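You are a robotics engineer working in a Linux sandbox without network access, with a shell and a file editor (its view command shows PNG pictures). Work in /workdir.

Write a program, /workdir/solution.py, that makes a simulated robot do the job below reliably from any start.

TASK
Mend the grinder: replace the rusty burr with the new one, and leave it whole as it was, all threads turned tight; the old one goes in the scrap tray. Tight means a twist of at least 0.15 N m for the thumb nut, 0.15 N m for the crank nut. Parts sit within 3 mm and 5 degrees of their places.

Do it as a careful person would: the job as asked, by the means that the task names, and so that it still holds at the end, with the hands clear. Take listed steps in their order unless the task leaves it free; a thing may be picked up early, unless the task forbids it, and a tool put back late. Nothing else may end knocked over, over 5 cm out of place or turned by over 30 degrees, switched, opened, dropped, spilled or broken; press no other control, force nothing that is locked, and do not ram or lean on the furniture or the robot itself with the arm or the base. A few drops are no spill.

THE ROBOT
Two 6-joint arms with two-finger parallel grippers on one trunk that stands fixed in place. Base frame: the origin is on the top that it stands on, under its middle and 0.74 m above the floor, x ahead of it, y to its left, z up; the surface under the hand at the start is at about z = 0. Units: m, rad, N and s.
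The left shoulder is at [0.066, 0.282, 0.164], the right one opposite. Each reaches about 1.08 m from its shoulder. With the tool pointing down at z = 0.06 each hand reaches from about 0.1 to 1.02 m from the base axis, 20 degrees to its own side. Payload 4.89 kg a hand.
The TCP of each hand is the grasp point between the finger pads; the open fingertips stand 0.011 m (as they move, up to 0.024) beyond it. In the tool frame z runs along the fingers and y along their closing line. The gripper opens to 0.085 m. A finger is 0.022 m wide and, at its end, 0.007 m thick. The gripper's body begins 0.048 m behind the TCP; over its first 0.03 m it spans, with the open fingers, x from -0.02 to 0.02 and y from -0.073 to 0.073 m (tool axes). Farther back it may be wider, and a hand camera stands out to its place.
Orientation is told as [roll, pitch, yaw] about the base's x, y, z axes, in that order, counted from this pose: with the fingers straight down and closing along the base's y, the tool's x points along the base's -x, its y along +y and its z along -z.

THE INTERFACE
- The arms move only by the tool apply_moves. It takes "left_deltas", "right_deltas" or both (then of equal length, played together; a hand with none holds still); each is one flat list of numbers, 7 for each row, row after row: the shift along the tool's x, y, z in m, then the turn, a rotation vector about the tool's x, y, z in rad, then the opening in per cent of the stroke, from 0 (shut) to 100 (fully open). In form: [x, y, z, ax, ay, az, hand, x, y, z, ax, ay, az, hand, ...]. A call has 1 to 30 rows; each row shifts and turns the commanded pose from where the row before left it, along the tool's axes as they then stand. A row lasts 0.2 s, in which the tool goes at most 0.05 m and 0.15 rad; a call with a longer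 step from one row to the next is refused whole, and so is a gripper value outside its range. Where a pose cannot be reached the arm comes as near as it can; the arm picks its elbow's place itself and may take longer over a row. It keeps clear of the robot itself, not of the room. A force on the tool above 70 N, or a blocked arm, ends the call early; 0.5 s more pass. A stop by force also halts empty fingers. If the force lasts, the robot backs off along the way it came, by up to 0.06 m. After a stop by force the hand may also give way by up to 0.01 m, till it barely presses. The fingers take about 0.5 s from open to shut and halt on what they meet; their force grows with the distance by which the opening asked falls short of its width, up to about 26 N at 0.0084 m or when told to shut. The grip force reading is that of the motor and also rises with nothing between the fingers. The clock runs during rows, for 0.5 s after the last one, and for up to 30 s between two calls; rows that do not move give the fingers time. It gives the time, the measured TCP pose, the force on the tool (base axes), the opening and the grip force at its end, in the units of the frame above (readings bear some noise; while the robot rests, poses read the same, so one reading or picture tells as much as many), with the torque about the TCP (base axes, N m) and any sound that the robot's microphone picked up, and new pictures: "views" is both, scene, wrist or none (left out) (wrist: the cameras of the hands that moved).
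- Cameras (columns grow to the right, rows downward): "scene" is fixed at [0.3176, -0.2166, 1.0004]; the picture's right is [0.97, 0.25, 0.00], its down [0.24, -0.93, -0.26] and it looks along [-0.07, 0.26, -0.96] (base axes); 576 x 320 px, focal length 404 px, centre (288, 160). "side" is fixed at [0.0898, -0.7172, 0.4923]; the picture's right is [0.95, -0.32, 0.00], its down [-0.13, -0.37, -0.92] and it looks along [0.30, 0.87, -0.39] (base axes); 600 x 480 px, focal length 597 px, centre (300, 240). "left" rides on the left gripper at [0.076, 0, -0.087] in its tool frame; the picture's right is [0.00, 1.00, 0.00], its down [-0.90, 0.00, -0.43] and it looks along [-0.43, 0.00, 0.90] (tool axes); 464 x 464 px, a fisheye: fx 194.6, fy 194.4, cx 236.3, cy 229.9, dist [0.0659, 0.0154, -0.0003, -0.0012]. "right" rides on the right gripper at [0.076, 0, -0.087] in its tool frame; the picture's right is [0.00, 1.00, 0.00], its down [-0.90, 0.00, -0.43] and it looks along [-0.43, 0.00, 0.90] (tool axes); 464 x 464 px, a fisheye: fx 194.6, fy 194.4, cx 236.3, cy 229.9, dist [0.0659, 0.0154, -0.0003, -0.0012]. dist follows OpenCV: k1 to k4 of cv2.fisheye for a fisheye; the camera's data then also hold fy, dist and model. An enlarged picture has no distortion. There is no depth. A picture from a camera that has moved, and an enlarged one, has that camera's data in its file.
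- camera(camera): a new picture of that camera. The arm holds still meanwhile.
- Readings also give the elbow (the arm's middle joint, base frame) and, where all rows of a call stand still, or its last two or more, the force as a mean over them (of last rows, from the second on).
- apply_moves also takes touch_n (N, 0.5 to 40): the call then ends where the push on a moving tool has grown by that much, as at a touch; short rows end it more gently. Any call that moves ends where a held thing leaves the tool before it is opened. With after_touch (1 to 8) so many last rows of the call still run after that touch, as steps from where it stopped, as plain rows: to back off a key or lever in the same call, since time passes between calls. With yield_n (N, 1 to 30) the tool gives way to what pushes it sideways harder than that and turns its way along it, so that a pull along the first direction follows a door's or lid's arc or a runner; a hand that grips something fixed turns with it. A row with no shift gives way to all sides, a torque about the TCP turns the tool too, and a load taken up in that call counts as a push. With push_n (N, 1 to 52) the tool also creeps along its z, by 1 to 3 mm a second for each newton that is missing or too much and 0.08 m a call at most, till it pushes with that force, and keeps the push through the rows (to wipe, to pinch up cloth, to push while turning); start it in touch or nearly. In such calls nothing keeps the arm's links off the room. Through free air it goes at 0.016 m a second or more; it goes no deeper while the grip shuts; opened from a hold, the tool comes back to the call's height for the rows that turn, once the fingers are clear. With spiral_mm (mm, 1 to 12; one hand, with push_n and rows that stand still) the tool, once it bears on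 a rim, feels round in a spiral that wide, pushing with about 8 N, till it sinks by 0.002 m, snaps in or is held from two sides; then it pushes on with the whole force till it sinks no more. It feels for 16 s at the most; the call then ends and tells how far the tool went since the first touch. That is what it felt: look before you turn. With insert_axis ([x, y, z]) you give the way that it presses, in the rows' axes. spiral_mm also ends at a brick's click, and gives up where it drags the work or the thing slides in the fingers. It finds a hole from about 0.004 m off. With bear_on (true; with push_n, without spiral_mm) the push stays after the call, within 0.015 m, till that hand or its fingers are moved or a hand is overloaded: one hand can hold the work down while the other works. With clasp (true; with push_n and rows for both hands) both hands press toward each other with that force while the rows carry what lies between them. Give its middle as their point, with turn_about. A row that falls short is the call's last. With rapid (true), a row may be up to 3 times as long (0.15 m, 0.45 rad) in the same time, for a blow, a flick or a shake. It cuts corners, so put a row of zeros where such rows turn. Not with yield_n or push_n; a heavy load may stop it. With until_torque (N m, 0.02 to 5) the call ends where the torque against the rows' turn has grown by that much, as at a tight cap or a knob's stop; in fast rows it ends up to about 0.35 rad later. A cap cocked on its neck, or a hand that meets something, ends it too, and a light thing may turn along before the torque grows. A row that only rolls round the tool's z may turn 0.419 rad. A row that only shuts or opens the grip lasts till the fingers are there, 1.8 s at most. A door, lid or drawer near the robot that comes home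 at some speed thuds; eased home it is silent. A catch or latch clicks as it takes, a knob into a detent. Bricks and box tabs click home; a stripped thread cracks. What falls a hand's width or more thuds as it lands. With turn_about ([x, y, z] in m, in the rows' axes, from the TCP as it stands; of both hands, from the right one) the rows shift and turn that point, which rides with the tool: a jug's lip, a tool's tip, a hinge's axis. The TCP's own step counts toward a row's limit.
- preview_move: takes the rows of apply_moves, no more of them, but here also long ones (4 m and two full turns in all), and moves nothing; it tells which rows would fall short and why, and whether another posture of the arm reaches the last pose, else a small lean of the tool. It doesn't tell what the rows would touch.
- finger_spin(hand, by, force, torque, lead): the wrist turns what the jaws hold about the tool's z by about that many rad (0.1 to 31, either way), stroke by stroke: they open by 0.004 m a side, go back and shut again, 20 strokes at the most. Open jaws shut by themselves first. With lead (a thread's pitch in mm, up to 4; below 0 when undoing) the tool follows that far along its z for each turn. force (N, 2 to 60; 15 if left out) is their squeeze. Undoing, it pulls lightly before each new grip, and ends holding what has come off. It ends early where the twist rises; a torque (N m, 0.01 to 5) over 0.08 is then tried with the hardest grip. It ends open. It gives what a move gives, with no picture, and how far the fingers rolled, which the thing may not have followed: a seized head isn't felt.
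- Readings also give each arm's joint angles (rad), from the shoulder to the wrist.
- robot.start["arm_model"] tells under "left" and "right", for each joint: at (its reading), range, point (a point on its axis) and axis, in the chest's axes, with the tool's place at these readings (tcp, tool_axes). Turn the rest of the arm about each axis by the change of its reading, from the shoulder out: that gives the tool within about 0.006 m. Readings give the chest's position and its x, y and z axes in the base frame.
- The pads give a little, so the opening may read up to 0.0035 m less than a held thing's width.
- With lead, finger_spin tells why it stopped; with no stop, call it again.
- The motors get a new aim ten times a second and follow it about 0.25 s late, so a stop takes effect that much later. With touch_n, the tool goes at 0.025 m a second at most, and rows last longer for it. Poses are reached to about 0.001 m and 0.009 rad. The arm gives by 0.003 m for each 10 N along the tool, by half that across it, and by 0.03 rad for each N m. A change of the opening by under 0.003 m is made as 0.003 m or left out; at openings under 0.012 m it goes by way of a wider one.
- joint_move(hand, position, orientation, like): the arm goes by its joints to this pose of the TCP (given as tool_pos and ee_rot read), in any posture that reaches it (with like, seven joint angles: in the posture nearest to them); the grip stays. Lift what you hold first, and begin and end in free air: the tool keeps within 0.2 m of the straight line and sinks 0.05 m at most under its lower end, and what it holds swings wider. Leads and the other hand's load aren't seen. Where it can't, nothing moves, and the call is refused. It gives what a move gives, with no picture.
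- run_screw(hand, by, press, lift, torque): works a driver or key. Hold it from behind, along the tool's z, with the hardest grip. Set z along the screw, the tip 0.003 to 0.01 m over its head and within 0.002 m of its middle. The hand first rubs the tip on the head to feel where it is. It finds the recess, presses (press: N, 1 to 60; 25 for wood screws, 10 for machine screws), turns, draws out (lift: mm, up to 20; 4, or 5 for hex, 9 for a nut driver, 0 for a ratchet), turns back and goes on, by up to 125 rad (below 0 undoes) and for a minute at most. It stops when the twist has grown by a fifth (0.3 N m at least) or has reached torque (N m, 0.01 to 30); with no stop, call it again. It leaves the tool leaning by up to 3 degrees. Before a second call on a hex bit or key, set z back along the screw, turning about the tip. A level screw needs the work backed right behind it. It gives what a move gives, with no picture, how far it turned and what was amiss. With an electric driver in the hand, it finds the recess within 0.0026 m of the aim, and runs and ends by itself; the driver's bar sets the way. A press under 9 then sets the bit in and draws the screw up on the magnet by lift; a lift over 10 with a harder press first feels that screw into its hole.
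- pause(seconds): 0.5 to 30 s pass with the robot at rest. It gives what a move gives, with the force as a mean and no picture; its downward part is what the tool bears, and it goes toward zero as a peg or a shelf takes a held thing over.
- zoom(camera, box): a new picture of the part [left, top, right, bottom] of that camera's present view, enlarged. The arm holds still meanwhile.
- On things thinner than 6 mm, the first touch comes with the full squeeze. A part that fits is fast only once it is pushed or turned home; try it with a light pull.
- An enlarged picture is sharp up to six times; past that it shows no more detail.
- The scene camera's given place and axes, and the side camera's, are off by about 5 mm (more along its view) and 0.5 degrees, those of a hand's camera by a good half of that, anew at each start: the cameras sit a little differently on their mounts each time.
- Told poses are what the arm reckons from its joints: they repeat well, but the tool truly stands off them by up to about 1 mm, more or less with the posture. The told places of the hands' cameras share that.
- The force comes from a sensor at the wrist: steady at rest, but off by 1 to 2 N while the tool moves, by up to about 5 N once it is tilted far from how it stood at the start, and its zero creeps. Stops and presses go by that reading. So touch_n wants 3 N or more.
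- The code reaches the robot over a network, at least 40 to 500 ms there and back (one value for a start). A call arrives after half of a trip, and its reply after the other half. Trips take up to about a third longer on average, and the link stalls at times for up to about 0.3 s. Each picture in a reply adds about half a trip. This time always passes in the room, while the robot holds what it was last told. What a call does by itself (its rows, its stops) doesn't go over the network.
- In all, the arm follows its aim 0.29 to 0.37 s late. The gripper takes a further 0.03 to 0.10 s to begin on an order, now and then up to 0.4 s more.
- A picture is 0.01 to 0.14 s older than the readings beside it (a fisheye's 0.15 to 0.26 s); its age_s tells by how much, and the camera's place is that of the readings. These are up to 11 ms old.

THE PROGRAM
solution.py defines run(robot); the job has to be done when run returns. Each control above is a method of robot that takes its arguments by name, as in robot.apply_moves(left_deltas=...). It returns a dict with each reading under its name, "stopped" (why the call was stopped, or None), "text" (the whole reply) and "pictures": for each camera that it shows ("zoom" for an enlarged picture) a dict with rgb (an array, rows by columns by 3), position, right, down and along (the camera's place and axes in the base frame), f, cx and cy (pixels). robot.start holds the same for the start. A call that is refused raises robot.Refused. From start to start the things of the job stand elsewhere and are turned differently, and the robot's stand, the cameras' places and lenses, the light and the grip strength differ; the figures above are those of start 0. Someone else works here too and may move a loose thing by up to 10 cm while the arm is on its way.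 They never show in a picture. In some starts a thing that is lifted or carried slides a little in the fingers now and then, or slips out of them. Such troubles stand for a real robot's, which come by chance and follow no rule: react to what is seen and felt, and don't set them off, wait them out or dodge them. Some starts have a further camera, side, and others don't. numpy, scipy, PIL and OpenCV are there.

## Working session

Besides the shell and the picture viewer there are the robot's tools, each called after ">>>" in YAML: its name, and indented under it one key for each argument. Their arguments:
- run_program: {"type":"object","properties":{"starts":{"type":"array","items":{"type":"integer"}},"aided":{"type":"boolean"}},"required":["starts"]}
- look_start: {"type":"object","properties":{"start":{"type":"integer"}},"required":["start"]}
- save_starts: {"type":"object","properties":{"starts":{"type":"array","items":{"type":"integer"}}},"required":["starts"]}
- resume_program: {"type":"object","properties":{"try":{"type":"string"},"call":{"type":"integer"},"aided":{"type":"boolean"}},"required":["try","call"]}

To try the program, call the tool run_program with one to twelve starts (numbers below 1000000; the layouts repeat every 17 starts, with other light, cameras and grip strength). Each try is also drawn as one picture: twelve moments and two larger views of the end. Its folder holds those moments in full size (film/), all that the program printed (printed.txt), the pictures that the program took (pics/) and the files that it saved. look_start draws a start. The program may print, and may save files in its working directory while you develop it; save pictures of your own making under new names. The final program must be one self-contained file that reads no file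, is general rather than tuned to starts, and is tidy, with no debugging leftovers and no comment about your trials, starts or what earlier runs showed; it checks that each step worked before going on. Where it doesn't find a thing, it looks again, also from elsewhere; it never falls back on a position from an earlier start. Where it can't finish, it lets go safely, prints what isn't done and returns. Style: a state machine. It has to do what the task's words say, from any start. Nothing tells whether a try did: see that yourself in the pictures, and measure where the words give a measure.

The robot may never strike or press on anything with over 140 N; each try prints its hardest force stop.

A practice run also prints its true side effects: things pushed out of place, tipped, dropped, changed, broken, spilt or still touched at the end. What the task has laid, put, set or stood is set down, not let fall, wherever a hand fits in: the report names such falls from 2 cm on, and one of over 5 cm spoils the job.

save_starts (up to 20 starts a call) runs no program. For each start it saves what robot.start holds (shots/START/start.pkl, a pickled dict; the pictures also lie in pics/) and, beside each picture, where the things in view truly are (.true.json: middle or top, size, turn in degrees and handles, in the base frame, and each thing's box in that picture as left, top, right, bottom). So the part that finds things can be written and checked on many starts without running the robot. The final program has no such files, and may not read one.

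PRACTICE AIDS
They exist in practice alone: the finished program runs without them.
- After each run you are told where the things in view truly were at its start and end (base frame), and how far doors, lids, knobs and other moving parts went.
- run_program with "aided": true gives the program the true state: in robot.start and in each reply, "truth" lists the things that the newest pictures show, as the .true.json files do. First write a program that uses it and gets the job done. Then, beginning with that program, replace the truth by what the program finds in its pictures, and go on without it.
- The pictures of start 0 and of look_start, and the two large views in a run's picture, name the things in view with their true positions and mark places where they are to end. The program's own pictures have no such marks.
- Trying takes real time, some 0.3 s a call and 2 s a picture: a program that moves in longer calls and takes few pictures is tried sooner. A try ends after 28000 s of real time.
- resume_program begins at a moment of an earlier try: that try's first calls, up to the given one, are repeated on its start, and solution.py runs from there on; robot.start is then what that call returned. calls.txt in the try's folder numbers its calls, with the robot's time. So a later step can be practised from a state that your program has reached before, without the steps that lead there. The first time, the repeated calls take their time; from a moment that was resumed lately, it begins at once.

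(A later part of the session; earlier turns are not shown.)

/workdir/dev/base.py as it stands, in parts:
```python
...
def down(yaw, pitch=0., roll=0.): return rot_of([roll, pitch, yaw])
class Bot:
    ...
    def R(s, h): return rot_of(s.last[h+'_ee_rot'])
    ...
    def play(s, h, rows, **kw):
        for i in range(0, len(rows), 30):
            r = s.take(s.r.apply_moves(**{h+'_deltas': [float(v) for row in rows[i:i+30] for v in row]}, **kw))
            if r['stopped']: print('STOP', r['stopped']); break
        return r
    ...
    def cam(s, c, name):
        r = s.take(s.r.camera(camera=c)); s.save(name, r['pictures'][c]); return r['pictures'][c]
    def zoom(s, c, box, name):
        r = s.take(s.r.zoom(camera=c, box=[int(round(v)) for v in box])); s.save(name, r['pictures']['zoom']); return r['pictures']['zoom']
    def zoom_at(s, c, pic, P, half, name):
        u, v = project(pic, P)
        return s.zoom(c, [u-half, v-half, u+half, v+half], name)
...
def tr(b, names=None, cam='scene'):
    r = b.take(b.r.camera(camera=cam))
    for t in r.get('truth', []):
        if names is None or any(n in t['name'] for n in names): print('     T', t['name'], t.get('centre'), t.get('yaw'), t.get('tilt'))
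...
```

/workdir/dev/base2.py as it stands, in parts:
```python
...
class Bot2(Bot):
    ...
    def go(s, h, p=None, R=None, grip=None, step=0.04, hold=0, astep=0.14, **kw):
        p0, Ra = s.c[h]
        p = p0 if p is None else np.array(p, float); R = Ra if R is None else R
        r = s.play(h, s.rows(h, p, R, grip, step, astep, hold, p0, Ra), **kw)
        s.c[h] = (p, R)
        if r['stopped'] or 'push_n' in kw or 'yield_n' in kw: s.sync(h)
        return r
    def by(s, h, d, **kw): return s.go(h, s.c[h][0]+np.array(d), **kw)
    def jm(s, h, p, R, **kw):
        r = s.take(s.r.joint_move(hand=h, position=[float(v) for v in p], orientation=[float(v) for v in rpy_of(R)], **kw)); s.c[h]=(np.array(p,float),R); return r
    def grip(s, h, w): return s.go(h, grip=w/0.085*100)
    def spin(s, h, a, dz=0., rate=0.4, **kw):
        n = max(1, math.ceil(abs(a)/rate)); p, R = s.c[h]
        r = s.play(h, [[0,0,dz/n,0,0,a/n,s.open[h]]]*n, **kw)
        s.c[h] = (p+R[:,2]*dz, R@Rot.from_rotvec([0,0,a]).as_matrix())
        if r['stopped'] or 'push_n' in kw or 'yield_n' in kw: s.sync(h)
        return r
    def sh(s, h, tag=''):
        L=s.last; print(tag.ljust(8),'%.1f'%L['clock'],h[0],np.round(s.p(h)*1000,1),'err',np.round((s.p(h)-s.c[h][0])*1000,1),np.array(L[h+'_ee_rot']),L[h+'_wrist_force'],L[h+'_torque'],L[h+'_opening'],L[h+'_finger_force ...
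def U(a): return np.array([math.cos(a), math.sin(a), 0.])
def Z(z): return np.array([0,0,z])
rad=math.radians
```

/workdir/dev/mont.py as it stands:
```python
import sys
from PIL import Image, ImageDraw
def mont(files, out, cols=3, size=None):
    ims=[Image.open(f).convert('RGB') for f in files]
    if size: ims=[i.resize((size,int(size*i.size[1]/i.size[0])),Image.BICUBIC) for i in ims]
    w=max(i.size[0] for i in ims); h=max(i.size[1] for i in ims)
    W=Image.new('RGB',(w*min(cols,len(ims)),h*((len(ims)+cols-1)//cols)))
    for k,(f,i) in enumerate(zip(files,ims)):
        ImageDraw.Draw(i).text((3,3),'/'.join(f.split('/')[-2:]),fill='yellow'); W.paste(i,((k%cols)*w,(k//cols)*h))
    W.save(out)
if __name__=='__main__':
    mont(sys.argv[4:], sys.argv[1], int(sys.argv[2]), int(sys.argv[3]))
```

View /workdir/tmp/a.png

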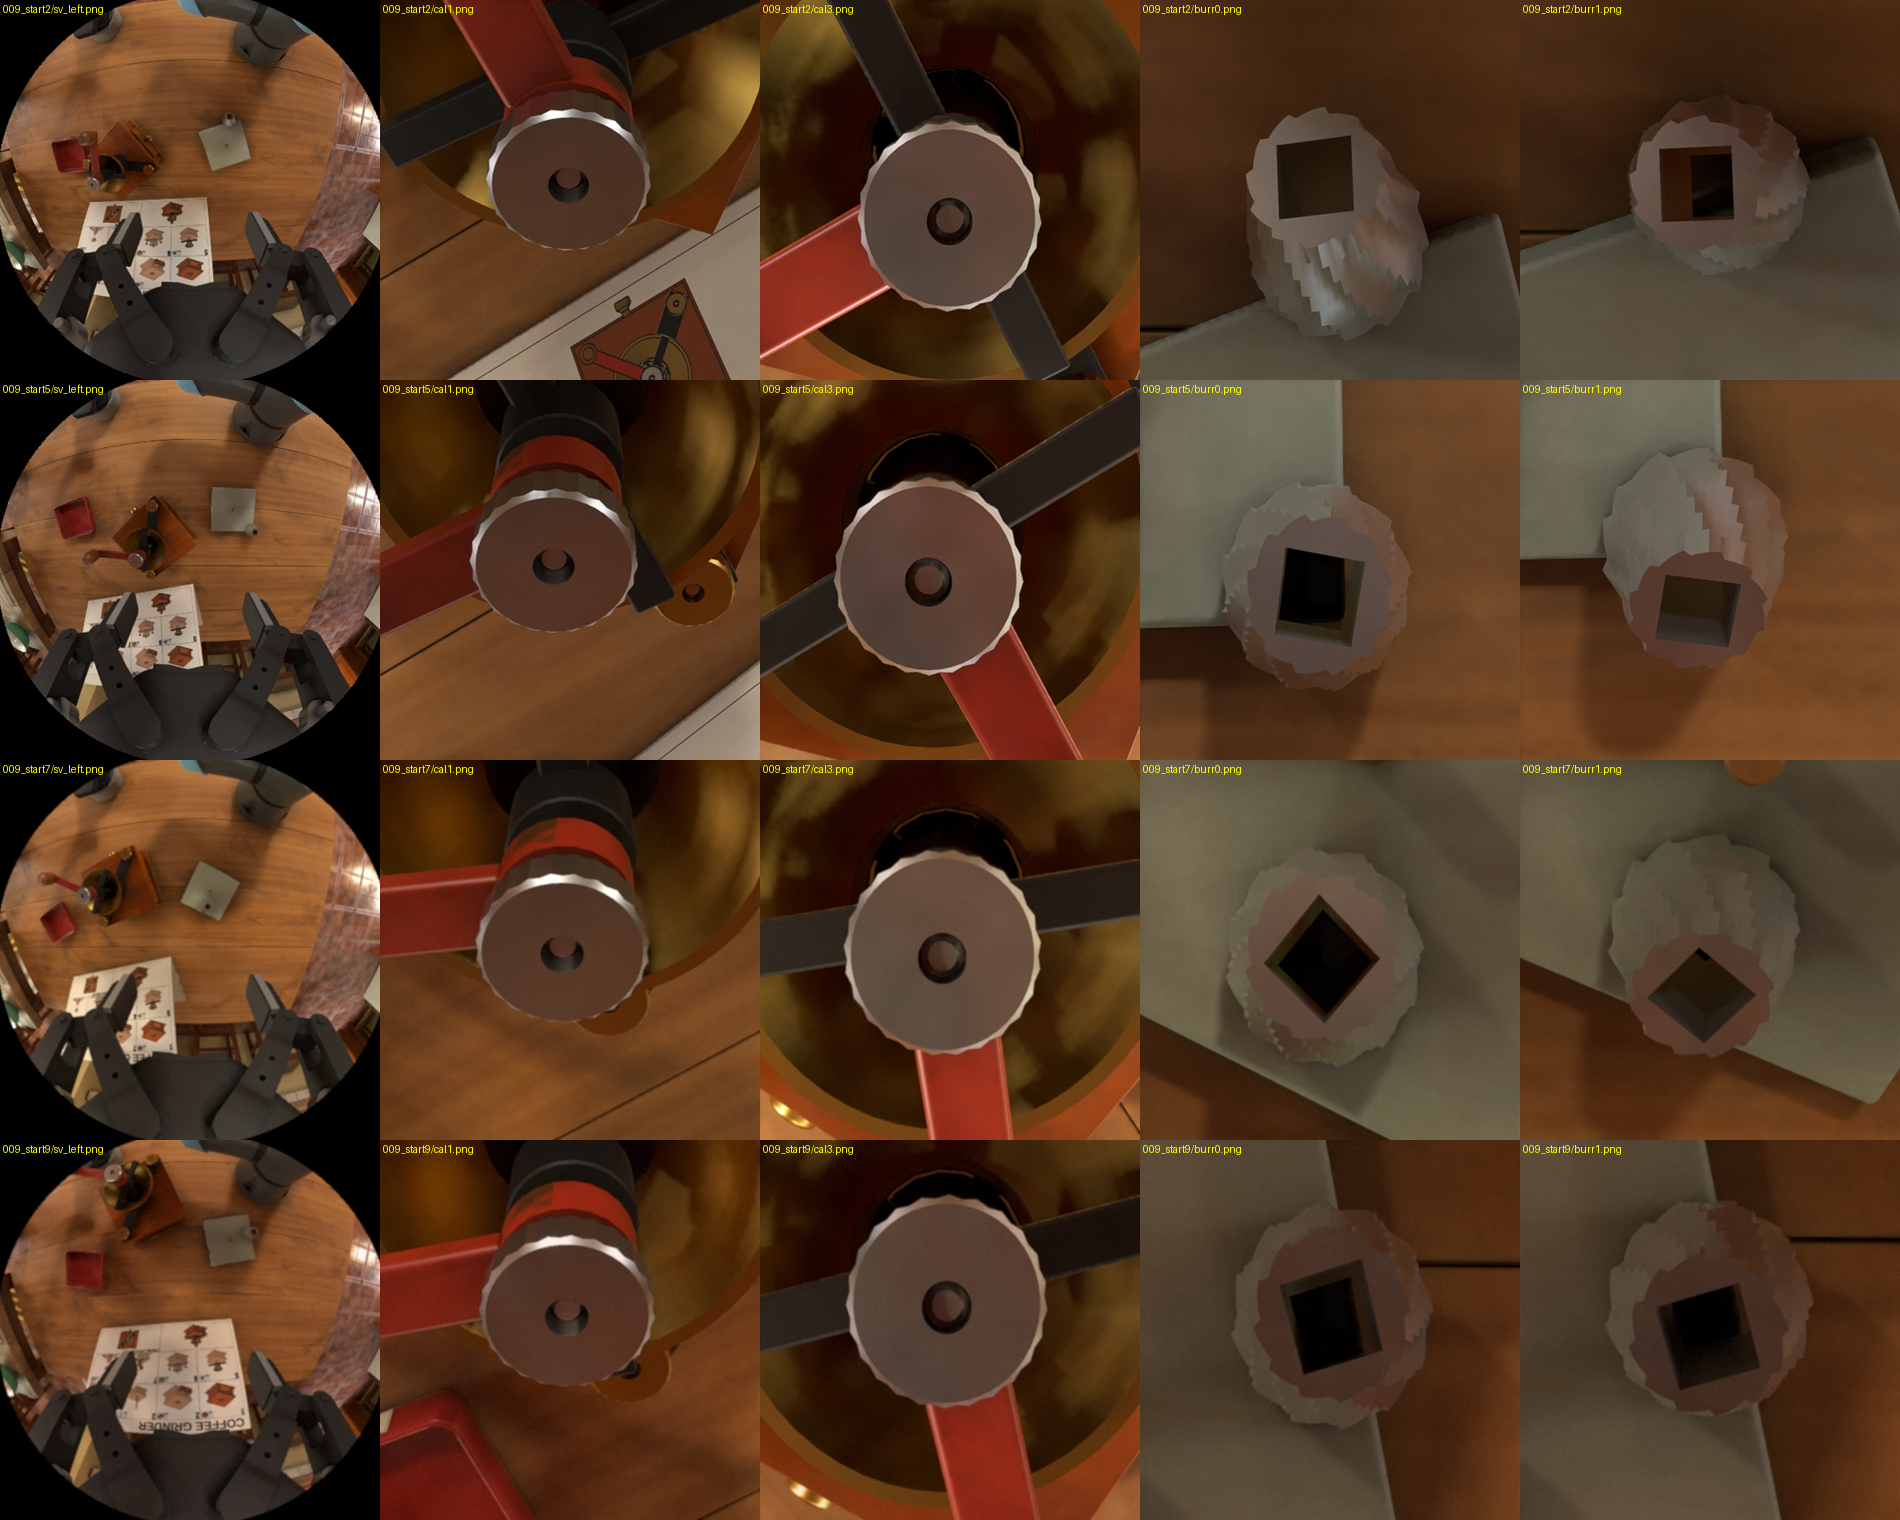

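```bash
cd /workdir; tail -1 runs/008_start0/calls.txt; cat >> dev/base2.py <<'E'
def zat(b,h,P,half,name):
    p=b.p(h); R=b.R(h)
    c=dict(f=194.6,fy=194.4,cx=236.3,cy=229.9,dist=[0.0659,0.0154,-0.0003,-0.0012],model='fisheye')
    c['position']=p+R@[0.076,0,-0.087]; c['right']=R@[0,1,0]; c['down']=R@[-0.9028,0,-0.43]; c['along']=R@[-0.43,0,0.9028]
    return b.zoom_at(h,c,P,half,name)
E
sed -i "s/print('STOP', r\['stopped'\])/print('STOP', r['stopped'][:70])/" dev/base.py; sed -i "s/L\['stopped'\] or '')/'')/" dev/base2.py
cat > dev/e9.py <<'E'
def take(b,h,N,yaw,park):
    b.jm(h,N+Z(0.26),down(yaw)); b.grip(h,0.035)
    b.go(h,N+Z(0.15)); zat(b,h,N+Z(0.11),39,'tn0'+h)
    b.go(h,N+Z(0.127),step=0.02); b.grip(h,0); b.sh(h,'thumb')
    for k in range(3):
        b.by(h,Z(0.002),hold=2); b.sh(h,'pull')
    if b.last[h+'_wrist_force'][2]<-2:
        b.spin(h,-0.6); b.sh(h,'spin')
    b.by(h,Z(0.012),step=0.005); b.sh(h,'up'); zat(b,h,b.p(h)+Z(-0.016),39,'tn1'+h)
    b.go(h,N+Z(0.26)); b.go(h,park+Z(0.26)); b.go(h,park+Z(0.036)); b.by(h,Z(-0.02),step=0.002,touch_n=3); b.sh(h,'touch')
    b.grip(h,0.04); b.by(h,Z(0.03)); b.go(h,park+Z(0.28))
def run(robot):
    b = Bot2(robot); h='left'; g='right'
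    G = np.array([0.2323,0.0888,0.]); bar=rad(-35.3)
    b.jm(h,[0.35,0.35,0.3],down(0))
    take(b,g,G+U(bar)*0.082,bar+math.pi,np.array([0.37,-0.04,0])); b.jm(g,[0.40,-0.25,0.3],down(0))
    take(b,h,G-U(bar)*0.082,bar,np.array([0.33,0.22,0]))
    tr(b,['thumb','grinder box'],'side')
    b.go(h,G+U(bar)*0.076+Z(0.25),down(bar),grip=50); zat(b,h,G+Z(0.18),39,'sp0'); zat(b,h,G+Z(0.15),90,'sp0w')
    b.go(h,G+Z(0.25)); b.go(h,G+Z(0.184),step=0.015); b.grip(h,0); b.sh(h,'hopper')
    for k,d in enumerate((0.004,0.016,0.02,0.03,0.04,0.03)):
        b.by(h,Z(d),step=0.005); b.sh(h,'lift')
        if k in(2,5): b.zoom('side',[150,110,330,300],'s%d'%k)
    b.cam(h,'hh'); tr(b,['spindle','rusty','hopper'],'side')
    P=np.array([0.20,0.27,0]); b.go(h,P+Z(0.33),down(0)); b.go(h,P+Z(0.11)); b.by(h,Z(-0.03),step=0.002,touch_n=3); b.sh(h,'touch')
    b.grip(h,0.045); b.by(h,Z(0.04)); b.go(h,P+Z(0.28)); 
    b.zoom('side',[160,185,280,290],'s6')
    b.go(h,G+[0.076,0,0.25]); zat(b,h,G+Z(0.18),39,'sp1'); zat(b,h,G+Z(0.1),80,'sp1w')
    b.go(h,G+[0,0,0.25]); zat(b,h,G+Z(0.19),39,'sp2'); zat(b,h,G+Z(0.12),39,'sp3')
    tr(b,['spindle','rusty','hopper'],'side')
E
cat dev/base.py dev/base2.py dev/e9.py > solution.py
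```

```text
252 483.9 s camera
```

>>> resume_program:
  try: "008_start0"
  call: 251
  aided: true

```text
start 0: the program ran to its end; ended at 569 s after 69 calls; force stops 0; side effects: none; picture: runs/010_start0/film.png
truly, at the start (base frame, m): grinder box middle [0.234, 0.092, 0.053], turned -80.0 degrees; grounds box middle [0.209, 0.087, 0.035], turned -80.0 degrees; grinder spindle middle [0.234, 0.091, 0.137], turned -125.0 degrees; burr middle [0.399, 0.339, 0.02], turned -50.0 degrees; grinder hopper middle [0.234, 0.092, 0.133], turned -35.0 degrees; grinder crank middle [0.209, 0.056, 0.207], turned -125.0 degrees; thumb nut middle [0.167, 0.139, 0.101], turned -80.0 degrees; thumb nut middle [0.301, 0.045, 0.101], turned -80.0 degrees; crank nut middle [0.233, 0.091, 0.205], turned -125.0 degrees; rusty burr middle [0.234, 0.091, 0.107], turned -125.0 degrees; grinder scrap top [0.352, -0.165, 0.004], turned -99.0 degrees; grinder leaflet middle [0.642, 0.128, 0.133], turned -86.0 degrees; spares board middle [0.322, 0.34, 0.013], turned -105.0 degrees; scrap tray middle [0.352, -0.165, 0.013], turned -99.0 degrees
truly, at the end (base frame, m): grinder box middle [0.232, 0.088, 0.053], turned -80.0 degrees; grounds box middle [0.207, 0.084, 0.035], turned -81.0 degrees; grinder spindle middle [0.232, 0.088, 0.137], turned -54.0 degrees; burr middle [0.399, 0.339, 0.02], turned -50.0 degrees; grinder hopper middle [0.232, 0.088, 0.133], turned -35.0 degrees; grinder crank middle [0.439, -0.011, 0.02], turned -50.0 degrees; thumb nut middle [0.33, 0.22, 0.007], turned -33.0 degrees; thumb nut middle [0.37, -0.04, 0.007], turned -15.0 degrees; crank nut middle [0.4, 0.221, 0.007], turned -24.0 degrees; rusty burr middle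 [0.231, 0.088, 0.107], turned -54.0 degrees; grinder scrap top [0.352, -0.165, 0.004], turned -99.0 degrees; scrap tray middle [0.352, -0.165, 0.013], turned -99.0 degrees; spares board middle [0.322, 0.34, 0.013], turned -105.0 degrees
err [-0.3 -0.2 -0.1] [ 0.002  0.    -0.618] [-1.5, -0.6, 0.1] [-0.09, -0.12, 0.03] 0.0247 25.5 q6 0.141 
pull     520.9 l [165.  136.  128.6] err [-0.4 -0.2 -0.4] [ 0.002  0.    -0.618] [-0.7, -0.2, -0.6] [-0.04, -0.08, 0.02] 0.0247 25.8 q6 0.143 
pull     522.3 l [165.1 136.1 130.5] err [-0.3 -0.1 -0.5] [ 0.002  0.    -0.618] [-0.1, 0.2, -0.6] [-0.04, -0.05, 0.0] 0.0247 25.8 q6 0.143 
pull     523.6 l [165.2 135.8 132.4] err [-0.2 -0.4 -0.6] [ 0.002  0.    -0.618] [-0.6, 0.6, -0.8] [-0.1, -0.1, 0.0] 0.0247 25.8 q6 0.143 
up       524.9 l [165.1 136.2 144.8] err [-0.3  0.  -0.2] [ 0.002  0.    -0.618] [-0.3, 0.0, -1.1] [-0.01, -0.03, 0.01] 0.0247 25.9 q6 0.143 
STOP stopped in row 4 (left hand): the force on the tool changed by as much
touch    531.5 l [330.4 220.3  33. ] err [0. 0. 0.] [-0.002  0.    -0.618] [1.2, 2.5, -0.7] [-0.16, 0.03, 0.0] 0.0247 25.6 q6 -0.393 
     T grinder box [0.232, 0.088, 0.053] -80.0 0
     T thumb nut [0.33, 0.22, 0.007] -33.0 0
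     T thumb nut [0.37, -0.04, 0.007] -15.0 0
hopper   542.4 l [231.4  87.7 184.4] err [-0.9 -1.1  0.4] [-0.002  0.    -0.618] [-0.9, 0.5, 1.0] [-0.08, 0.0, 0.02] 0.0233 25.0 q6 0.108 
lift     543.4 l [232.   87.2 187.2] err [-0.3 -1.6 -0.8] [-0.002  0.    -0.618] [-0.7, 1.0, -4.1] [-0.13, -0.05, 0.0] 0.0233 25.6 q6 0.11 
lift     544.9 l [231.7  87.3 204.4] err [-0.6 -1.5  0.4] [-0.002  0.    -0.618] [0.0, 0.3, -4.4] [-0.06, -0.02, 0.0] 0.0233 25.5 q6 0.11 
lift     546.5 l [231.5  87.6 224.7] err [-0.8 -1.2  0.7] [-0.002  0.    -0.618] [-0.2, 0.5, -4.5] [-0.09, -0.04, 0.0] 0.0233 25.9 q6 0.11 
STOP stopped in row 5 (left hand): the held thing left the tool; the comman
lift     548.1 l [231.4  87.5 245.1] err [0. 0. 0.] [-0.002 -0.002 -0.618] [-0.8, 0.2, -0.8] [-0.03, -0.1, 0.01] 0.0 15.5 q6 0.11 
lift     550.6 l [231.3  87.5 284.3] err [-0.1  0.  -0.8] [-0.002  0.    -0.618] [-0.2, -0.3, -0.9] [0.04, -0.02, 0.0] 0.0 15.4 q6 0.11 
lift     552.8 l [231.1  87.6 315.1] err [-0.3  0.1 -0. ] [-0.002  0.    -0.618] [-0.3, 0.2, -0.8] [-0.05, -0.04, 0.0] 0.0 15.3 q6 0.11 
     T grinder spindle [0.232, 0.088, 0.137] -54.0 0
     T grinder hopper [0.232, 0.088, 0.133] -35.0 0
     T rusty burr [0.231, 0.088, 0.107] -54.0 0
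touch    560.9 l [199.6 269.9 133.3] err [-0.4 -0.1 53.3] [0.    0.001 0.002] [-0.1, 0.5, -0.2] [-0.07, -0.02, 0.02] 0.0 15.9 q6 0.11 
     T grinder spindle [0.232, 0.088, 0.137] -54.0 0
     T grinder hopper [0.232, 0.088, 0.133] -35.0 0
     T rusty burr [0.231, 0.088, 0.107] -54.0 0
```

```bash
cd /workdir; d=$(ls -d runs/* | tail -1); cd $d; head -12 printed.txt | cut -c1-130; python3 ../../dev/mont.py ../../tmp/a.png 4 460 tn0left.png tn1left.png sp0.png sp0w.png s2.png s5.png s6.png hh.png sp1.png sp1w.png sp2.png sp3.png
```

```text
thumb    493.2 r [299.2  41.4 127.1] err [-0.  -0.   0.1] [0.    0.002 2.525] [0.6, -0.8, -0.4] [0.01, 0.07, 0.02] 0.0245 25.9 q6 
pull     494.6 r [299.1  41.1 129. ] err [-0.1 -0.3  0. ] [0.    0.002 2.524] [0.4, -0.3, -0.7] [0.04, 0.03, 0.0] 0.0245 26.5 q6 -
pull     495.9 r [299.1  41.3 130.9] err [-0.1 -0.1 -0.1] [0.    0.002 2.524] [0.4, -0.3, -1.0] [0.03, 0.06, -0.01] 0.0245 25.5 q6
pull     497.2 r [299.2  41.4 132.6] err [-0.  -0.  -0.4] [0.    0.002 2.524] [0.3, 0.0, -0.9] [0.01, 0.04, -0.01] 0.0245 25.6 q6 
up       498.6 r [299.2  41.3 144.7] err [-0.  -0.1 -0.3] [0.    0.002 2.524] [0.5, -0.1, -1.3] [0.01, 0.06, -0.01] 0.0245 25.6 q6
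STOP stopped in row 7 (right hand): the force on the tool changed by as muc
touch    505.4 r [369.8 -39.6  27. ] err [0. 0. 0.] [0.    0.002 2.524] [0.4, 0.4, 0.0] [-0.06, 0.05, 0.0] 0.0245 26.0 q6 -1.913 
thumb    519.6 l [165.1 136.  126.9] err [-0.3 -0.2 -0.1] [ 0.002  0.    -0.618] [-1.5, -0.6, 0.1] [-0.09, -0.12, 0.03] 0.0247 25.
pull     520.9 l [165.  136.  128.6] err [-0.4 -0.2 -0.4] [ 0.002  0.    -0.618] [-0.7, -0.2, -0.6] [-0.04, -0.08, 0.02] 0.0247 25
pull     522.3 l [165.1 136.1 130.5] err [-0.3 -0.1 -0.5] [ 0.002  0.    -0.618] [-0.1, 0.2, -0.6] [-0.04, -0.05, 0.0] 0.0247 25.8
pull     523.6 l [165.2 135.8 132.4] err [-0.2 -0.4 -0.6] [ 0.002  0.    -0.618] [-0.6, 0.6, -0.8] [-0.1, -0.1, 0.0] 0.0247 25.8 q
up       524.9 l [165.1 136.2 144.8] err [-0.3  0.  -0.2] [ 0.002  0.    -0.618] [-0.3, 0.0, -1.1] [-0.01, -0.03, 0.01] 0.0247 25.
```

View /workdir/tmp/a.png

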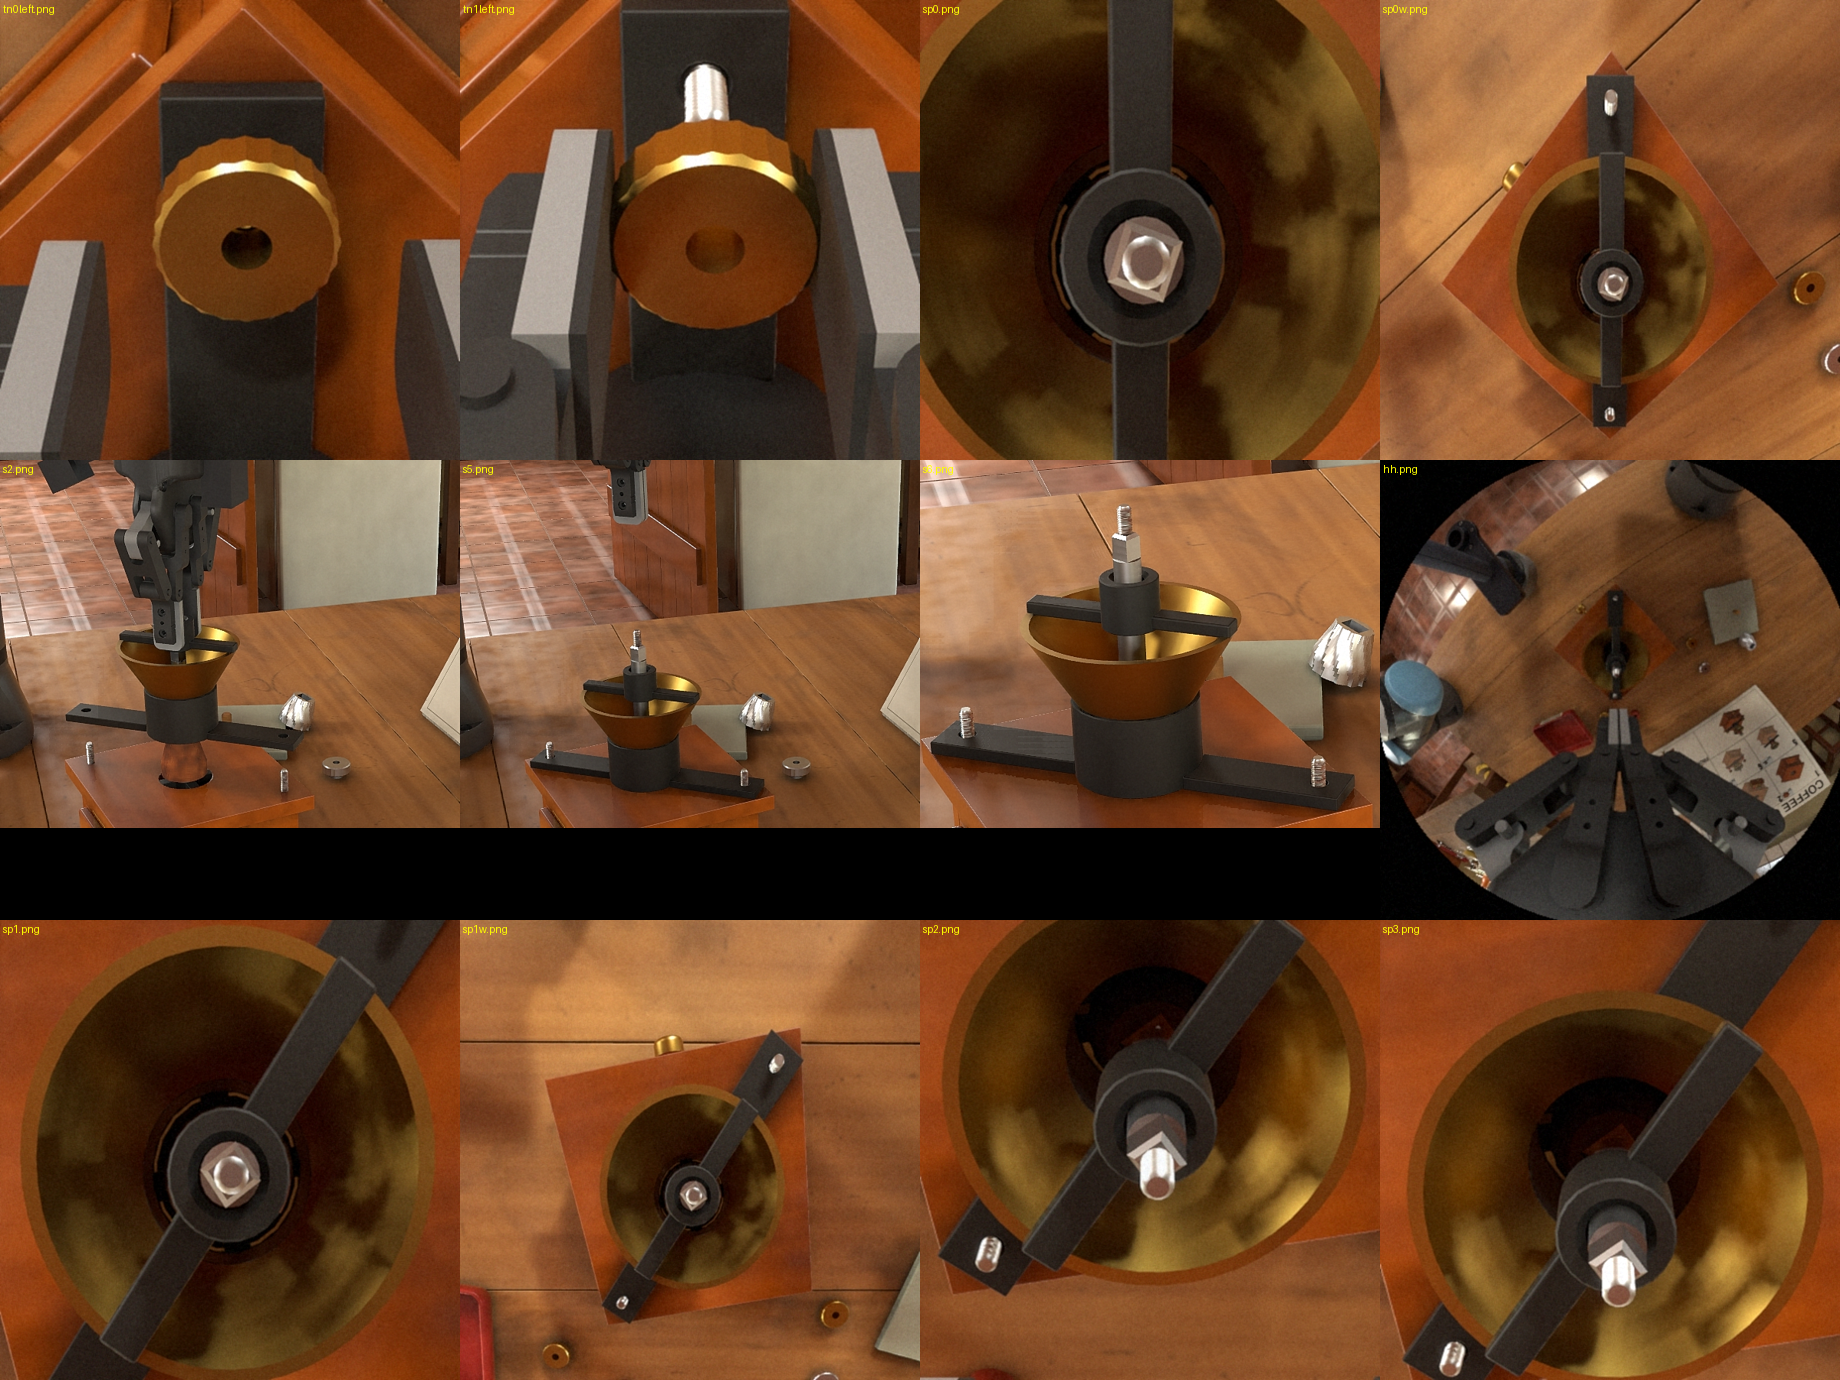

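```bash
cd /workdir
awk '$2>532 && $2<546' runs/010_start0/calls.txt; cat > dev/e10.py <<'E'
def run(robot):
    b = Bot2(robot); h='left'; g='right'
    G = np.array([0.2318,0.0880,0.]); bar=rad(-35.3)
    for tries in range(3):
        b.go(h,G+Z(0.25),down(bar),grip=50); b.go(h,G+Z(0.184),step=0.015); b.grip(h,0); b.sh(h,'hopper')
        ok=True
        for k in range(9):
            r=b.by(h,Z(0.015),step=0.005); b.sh(h,'lift')
            if k in (2,3,4): b.zoom('side',[150,110,330,300],'s%d_%d'%(tries,k))
            if b.last['left_opening']<0.01: ok=False; break
        if ok: break
    else: return
    b.cam(h,'hh'); tr(b,['spindle','rusty','hopper'],'side')
    P=np.array([0.20,0.27,0]); b.go(h,P+Z(0.33),down(0)); b.go(h,P+Z(0.11)); b.by(h,Z(-0.03),step=0.002,touch_n=4); b.sh(h,'touch')
    b.grip(h,0.045); b.by(h,Z(0.04)); b.go(h,P+Z(0.28)); 
    b.zoom('side',[160,185,280,290],'s6')
    b.go(h,G+[0.076,0,0.25]); zat(b,h,G+Z(0.18),39,'sp1'); zat(b,h,G+Z(0.1),80,'sp1w')
    b.go(h,G+[0,0,0.25]); zat(b,h,G+Z(0.19),39,'sp2'); zat(b,h,G+Z(0.12),39,'sp3')
    tr(b,['spindle','rusty','hopper'],'side')
    # rusty burr, tilted grasp, camera below
    a=rad(-54-180+90); R=down(a+math.pi,rad(-40))
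    C=G+Z(0.103)-R[:,2]*0.012
    b.jm(h,C-R[:,2]*0.06+Z(0.12),R); b.grip(h,0.06); b.go(h,C-R[:,2]*0.05); b.go(h,C,step=0.01,touch_n=5); b.sh(h,'burr'); b.grip(h,0); b.sh(h)
    b.zoom('side',[150,160,310,300],'s7'); zat(b,h,G+Z(0.11),50,'hb')
    for k in range(6):
        b.by(h,Z(0.01 if k<3 else 0.035),step=0.005); b.sh(h,'lift')
    b.zoom('side',[150,140,310,300],'s8'); tr(b,['spindle','rusty','hopper'],'side')
E
cat dev/base.py dev/base2.py dev/e10.py > solution.py
```

```text
287 532.6 s apply_moves
288 533.5 s apply_moves
289 535.5 s apply_moves
290 535.5 s camera
291 537.3 s apply_moves
292 537.4 s zoom
293 537.6 s zoom
294 538.9 s apply_moves
295 540.6 s apply_moves
296 542.4 s apply_moves
297 543.4 s apply_moves
298 544.9 s apply_moves
```

>>> resume_program:
  try: "010_start0"
  call: 294
  aided: true

```text
start 0: the program ran to its end; ended at 594 s after 46 calls; force stops 0; side effects: grinder burr old is still touched; picture: runs/011_start0/film.png
truly, at the start (base frame, m): grinder box middle [0.234, 0.092, 0.053], turned -80.0 degrees; grounds box middle [0.209, 0.087, 0.035], turned -80.0 degrees; grinder spindle middle [0.234, 0.091, 0.137], turned -125.0 degrees; burr middle [0.399, 0.339, 0.02], turned -50.0 degrees; grinder hopper middle [0.234, 0.092, 0.133], turned -35.0 degrees; grinder crank middle [0.209, 0.056, 0.207], turned -125.0 degrees; thumb nut middle [0.167, 0.139, 0.101], turned -80.0 degrees; thumb nut middle [0.301, 0.045, 0.101], turned -80.0 degrees; crank nut middle [0.233, 0.091, 0.205], turned -125.0 degrees; rusty burr middle [0.234, 0.091, 0.107], turned -125.0 degrees; grinder scrap top [0.352, -0.165, 0.004], turned -99.0 degrees; grinder leaflet middle [0.642, 0.128, 0.133], turned -86.0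 degrees; spares board middle [0.322, 0.34, 0.013], turned -105.0 degrees; scrap tray middle [0.352, -0.165, 0.013], turned -99.0 degrees
truly, at the end (base frame, m): grinder box middle [0.232, 0.088, 0.053], turned -80.0 degrees; grounds box middle [0.207, 0.084, 0.035], turned -81.0 degrees; grinder spindle middle [0.231, 0.088, 0.137], turned -54.0 degrees; burr middle [0.399, 0.339, 0.02], turned -50.0 degrees; grinder hopper middle [0.299, 0.216, 0.038], turned -177.0 degrees; grinder crank middle [0.439, -0.011, 0.02], turned -50.0 degrees; thumb nut middle [0.331, 0.221, 0.007], turned -34.0 degrees; thumb nut middle [0.37, -0.04, 0.007], turned -15.0 degrees; crank nut middle [0.4, 0.221, 0.007], turned -24.0 degrees; rusty burr middle [0.231, 0.087, 0.242], turned -54.0 degrees; grinder scrap top [0.352, -0.165, 0.004], turned -99.0 degrees; scrap tray middle [0.352, -0.165, 0.013], turned -99.0 degrees; spares board middle [0.322, 0.34, 0.013], turned -105.0 degrees; grinder leaflet middle [0.642, 0.128, 0.133], turned -86.0 degrees
.4 l [231.5  88.  260.1] err [-0.3  0.   1.1] [ 0.002  0.003 -0.613] [-0.2, -0.2, -4.5] [0.0, -0.04, 0.01] 0.0233 25.8 q6 0.117 
lift     553.2 l [232.3  87.9 275.7] err [ 0.5 -0.1  1.7] [ 0.002  0.002 -0.613] [0.0, 0.0, -4.7] [-0.02, -0.01, 0.0] 0.0233 25.8 q6 0.115 
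lift     554.8 l [232.3  87.9 290.9] err [ 0.5 -0.1  1.9] [ 0.002  0.002 -0.613] [-0.1, 0.5, -4.6] [-0.07, -0.01, 0.0] 0.0233 26.3 q6 0.115 
lift     556.3 l [232.   87.4 305.5] err [ 0.2 -0.6  1.5] [ 0.002  0.003 -0.613] [0.0, 0.2, -4.5] [-0.06, -0.02, 0.01] 0.0233 25.7 q6 0.115 
lift     557.8 l [231.9  87.7 320.7] err [ 0.1 -0.3  1.7] [ 0.002  0.003 -0.613] [-0.5, 0.5, -4.2] [-0.09, -0.07, 0.01] 0.0233 26.2 q6 0.115 
     T grinder spindle [0.231, 0.088, 0.137] -54.0 0
     T grinder hopper [0.232, 0.088, 0.269] -35.0 0
     T rusty burr [0.231, 0.088, 0.107] -54.0 0
STOP stopped in row 7 (left hand): the force on the tool changed by as much
touch    563.8 l [210.2 270.  139.2] err [0. 0. 0.] [ 0.004  0.017 -0.012] [11.1, 0.1, -4.8] [-0.09, -0.07, -0.14] 0.0228 25.9 q6 0.093 
     T grinder spindle [0.231, 0.088, 0.137] -54.0 0
     T grinder hopper [0.299, 0.216, 0.038] -177.0 75
     T rusty burr [0.231, 0.088, 0.107] -54.0 0
burr     580.8 l [225.5  83.5 111.8] err [-0.1  0.  -0.4] [-0.005 -0.7    0.632] [-1.0, 0.7, -0.4] [-0.12, -0.15, -0.05] 0.0605 0.0 q6 1.855 
         582.1 l [225.2  83.4 113. ] err [-0.4 -0.1  0.8] [-0.007 -0.7    0.632] [-0.7, 0.0, 1.8] [-0.19, -0.22, -0.11] 0.036 25.7 q6 1.857 
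lift     583.7 l [225.   83.7 121.9] err [-0.6  0.2 -0.3] [-0.003 -0.7    0.63 ] [-1.0, 0.8, -2.6] [-0.1, -0.17, -0.08] 0.036 25.9 q6 1.857 
lift     584.9 l [225.2  83.  132.1] err [-0.4 -0.5 -0.1] [-0.003 -0.7    0.63 ] [-1.4, 1.1, -2.5] [-0.1, -0.21, -0.08] 0.036 25.8 q6 1.857 
lift     586.2 l [225.5  83.2 142. ] err [-0.1 -0.3 -0.2] [-0.003 -0.7    0.63 ] [-1.6, 0.6, -2.5] [-0.1, -0.25, -0.1] 0.036 25.3 q6 1.855 
lift     588.5 l [224.9  83.4 177.2] err [-0.7 -0.1  0. ] [-0.003 -0.7    0.63 ] [-1.1, 1.3, -2.9] [-0.13, -0.21, -0.12] 0.036 26.1 q6 1.857 
lift     590.9 l [225.2  82.9 212.6] err [-0.4 -0.6  0.4] [-0.003 -0.7    0.63 ] [-1.5, 0.2, -2.3] [-0.02, -0.21, -0.06] 0.036 25.3 q6 1.857 
lift     593.2 l [224.3  83.1 248.1] err [-1.3 -0.4  0.9] [-0.003 -0.7    0.63 ] [-1.1, 0.7, -2.9] [-0.06, -0.22, -0.08] 0.036 25.9 q6 1.859 
     T grinder spindle [0.231, 0.088, 0.137] -54.0 0
     T grinder hopper [0.299, 0.216, 0.038] -177.0 75
     T rusty burr [0.231, 0.087, 0.242] -54.0 0
```

```bash
cd /workdir; d=$(ls -d runs/* | tail -1); cd $d; head -14 printed.txt | cut -c1-130; python3 ../../dev/mont.py ../../tmp/a.png 4 460 s0_3.png s0_4.png s6.png sp1.png sp1w.png sp2.png sp3.png s7.png hb.png s8.png
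```

```text
hopper   543.2 l [232.   87.8 184.5] err [ 0.2 -0.2  0.5] [-0.002  0.004 -0.613] [-1.5, 0.1, 0.5] [-0.1, 0.0, 0.03] 0.0233 25.8 q6
lift     544.7 l [231.6  88.1 198.8] err [-0.2  0.1 -0.2] [ 0.002  0.002 -0.613] [0.0, -0.2, -4.4] [-0.03, 0.02, 0.0] 0.0233 26.4 
lift     546.3 l [231.8  88.2 214.6] err [0.  0.2 0.6] [ 0.002  0.003 -0.613] [-0.3, 0.2, -4.1] [-0.03, -0.05, 0.0] 0.0233 25.7 q6
lift     547.8 l [231.8  88.4 229.9] err [0.  0.4 0.9] [ 0.002  0.003 -0.613] [-0.4, 0.7, -4.1] [-0.1, -0.06, 0.0] 0.0233 26.2 q6 
lift     549.6 l [231.6  88.3 244.9] err [-0.2  0.3  0.9] [ 0.002  0.003 -0.613] [-0.6, -0.1, -4.0] [0.0, -0.09, -0.01] 0.0233 25.
lift     551.4 l [231.5  88.  260.1] err [-0.3  0.   1.1] [ 0.002  0.003 -0.613] [-0.2, -0.2, -4.5] [0.0, -0.04, 0.01] 0.0233 25.8
lift     553.2 l [232.3  87.9 275.7] err [ 0.5 -0.1  1.7] [ 0.002  0.002 -0.613] [0.0, 0.0, -4.7] [-0.02, -0.01, 0.0] 0.0233 25.8 
lift     554.8 l [232.3  87.9 290.9] err [ 0.5 -0.1  1.9] [ 0.002  0.002 -0.613] [-0.1, 0.5, -4.6] [-0.07, -0.01, 0.0] 0.0233 26.3
lift     556.3 l [232.   87.4 305.5] err [ 0.2 -0.6  1.5] [ 0.002  0.003 -0.613] [0.0, 0.2, -4.5] [-0.06, -0.02, 0.01] 0.0233 25.7
lift     557.8 l [231.9  87.7 320.7] err [ 0.1 -0.3  1.7] [ 0.002  0.003 -0.613] [-0.5, 0.5, -4.2] [-0.09, -0.07, 0.01] 0.0233 26.
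     T grinder spindle [0.231, 0.088, 0.137] -54.0 0
     T grinder hopper [0.232, 0.088, 0.269] -35.0 0
     T rusty burr [0.231, 0.088, 0.107] -54.0 0
STOP stopped in row 7 (left hand): the force on the tool changed by as much
```

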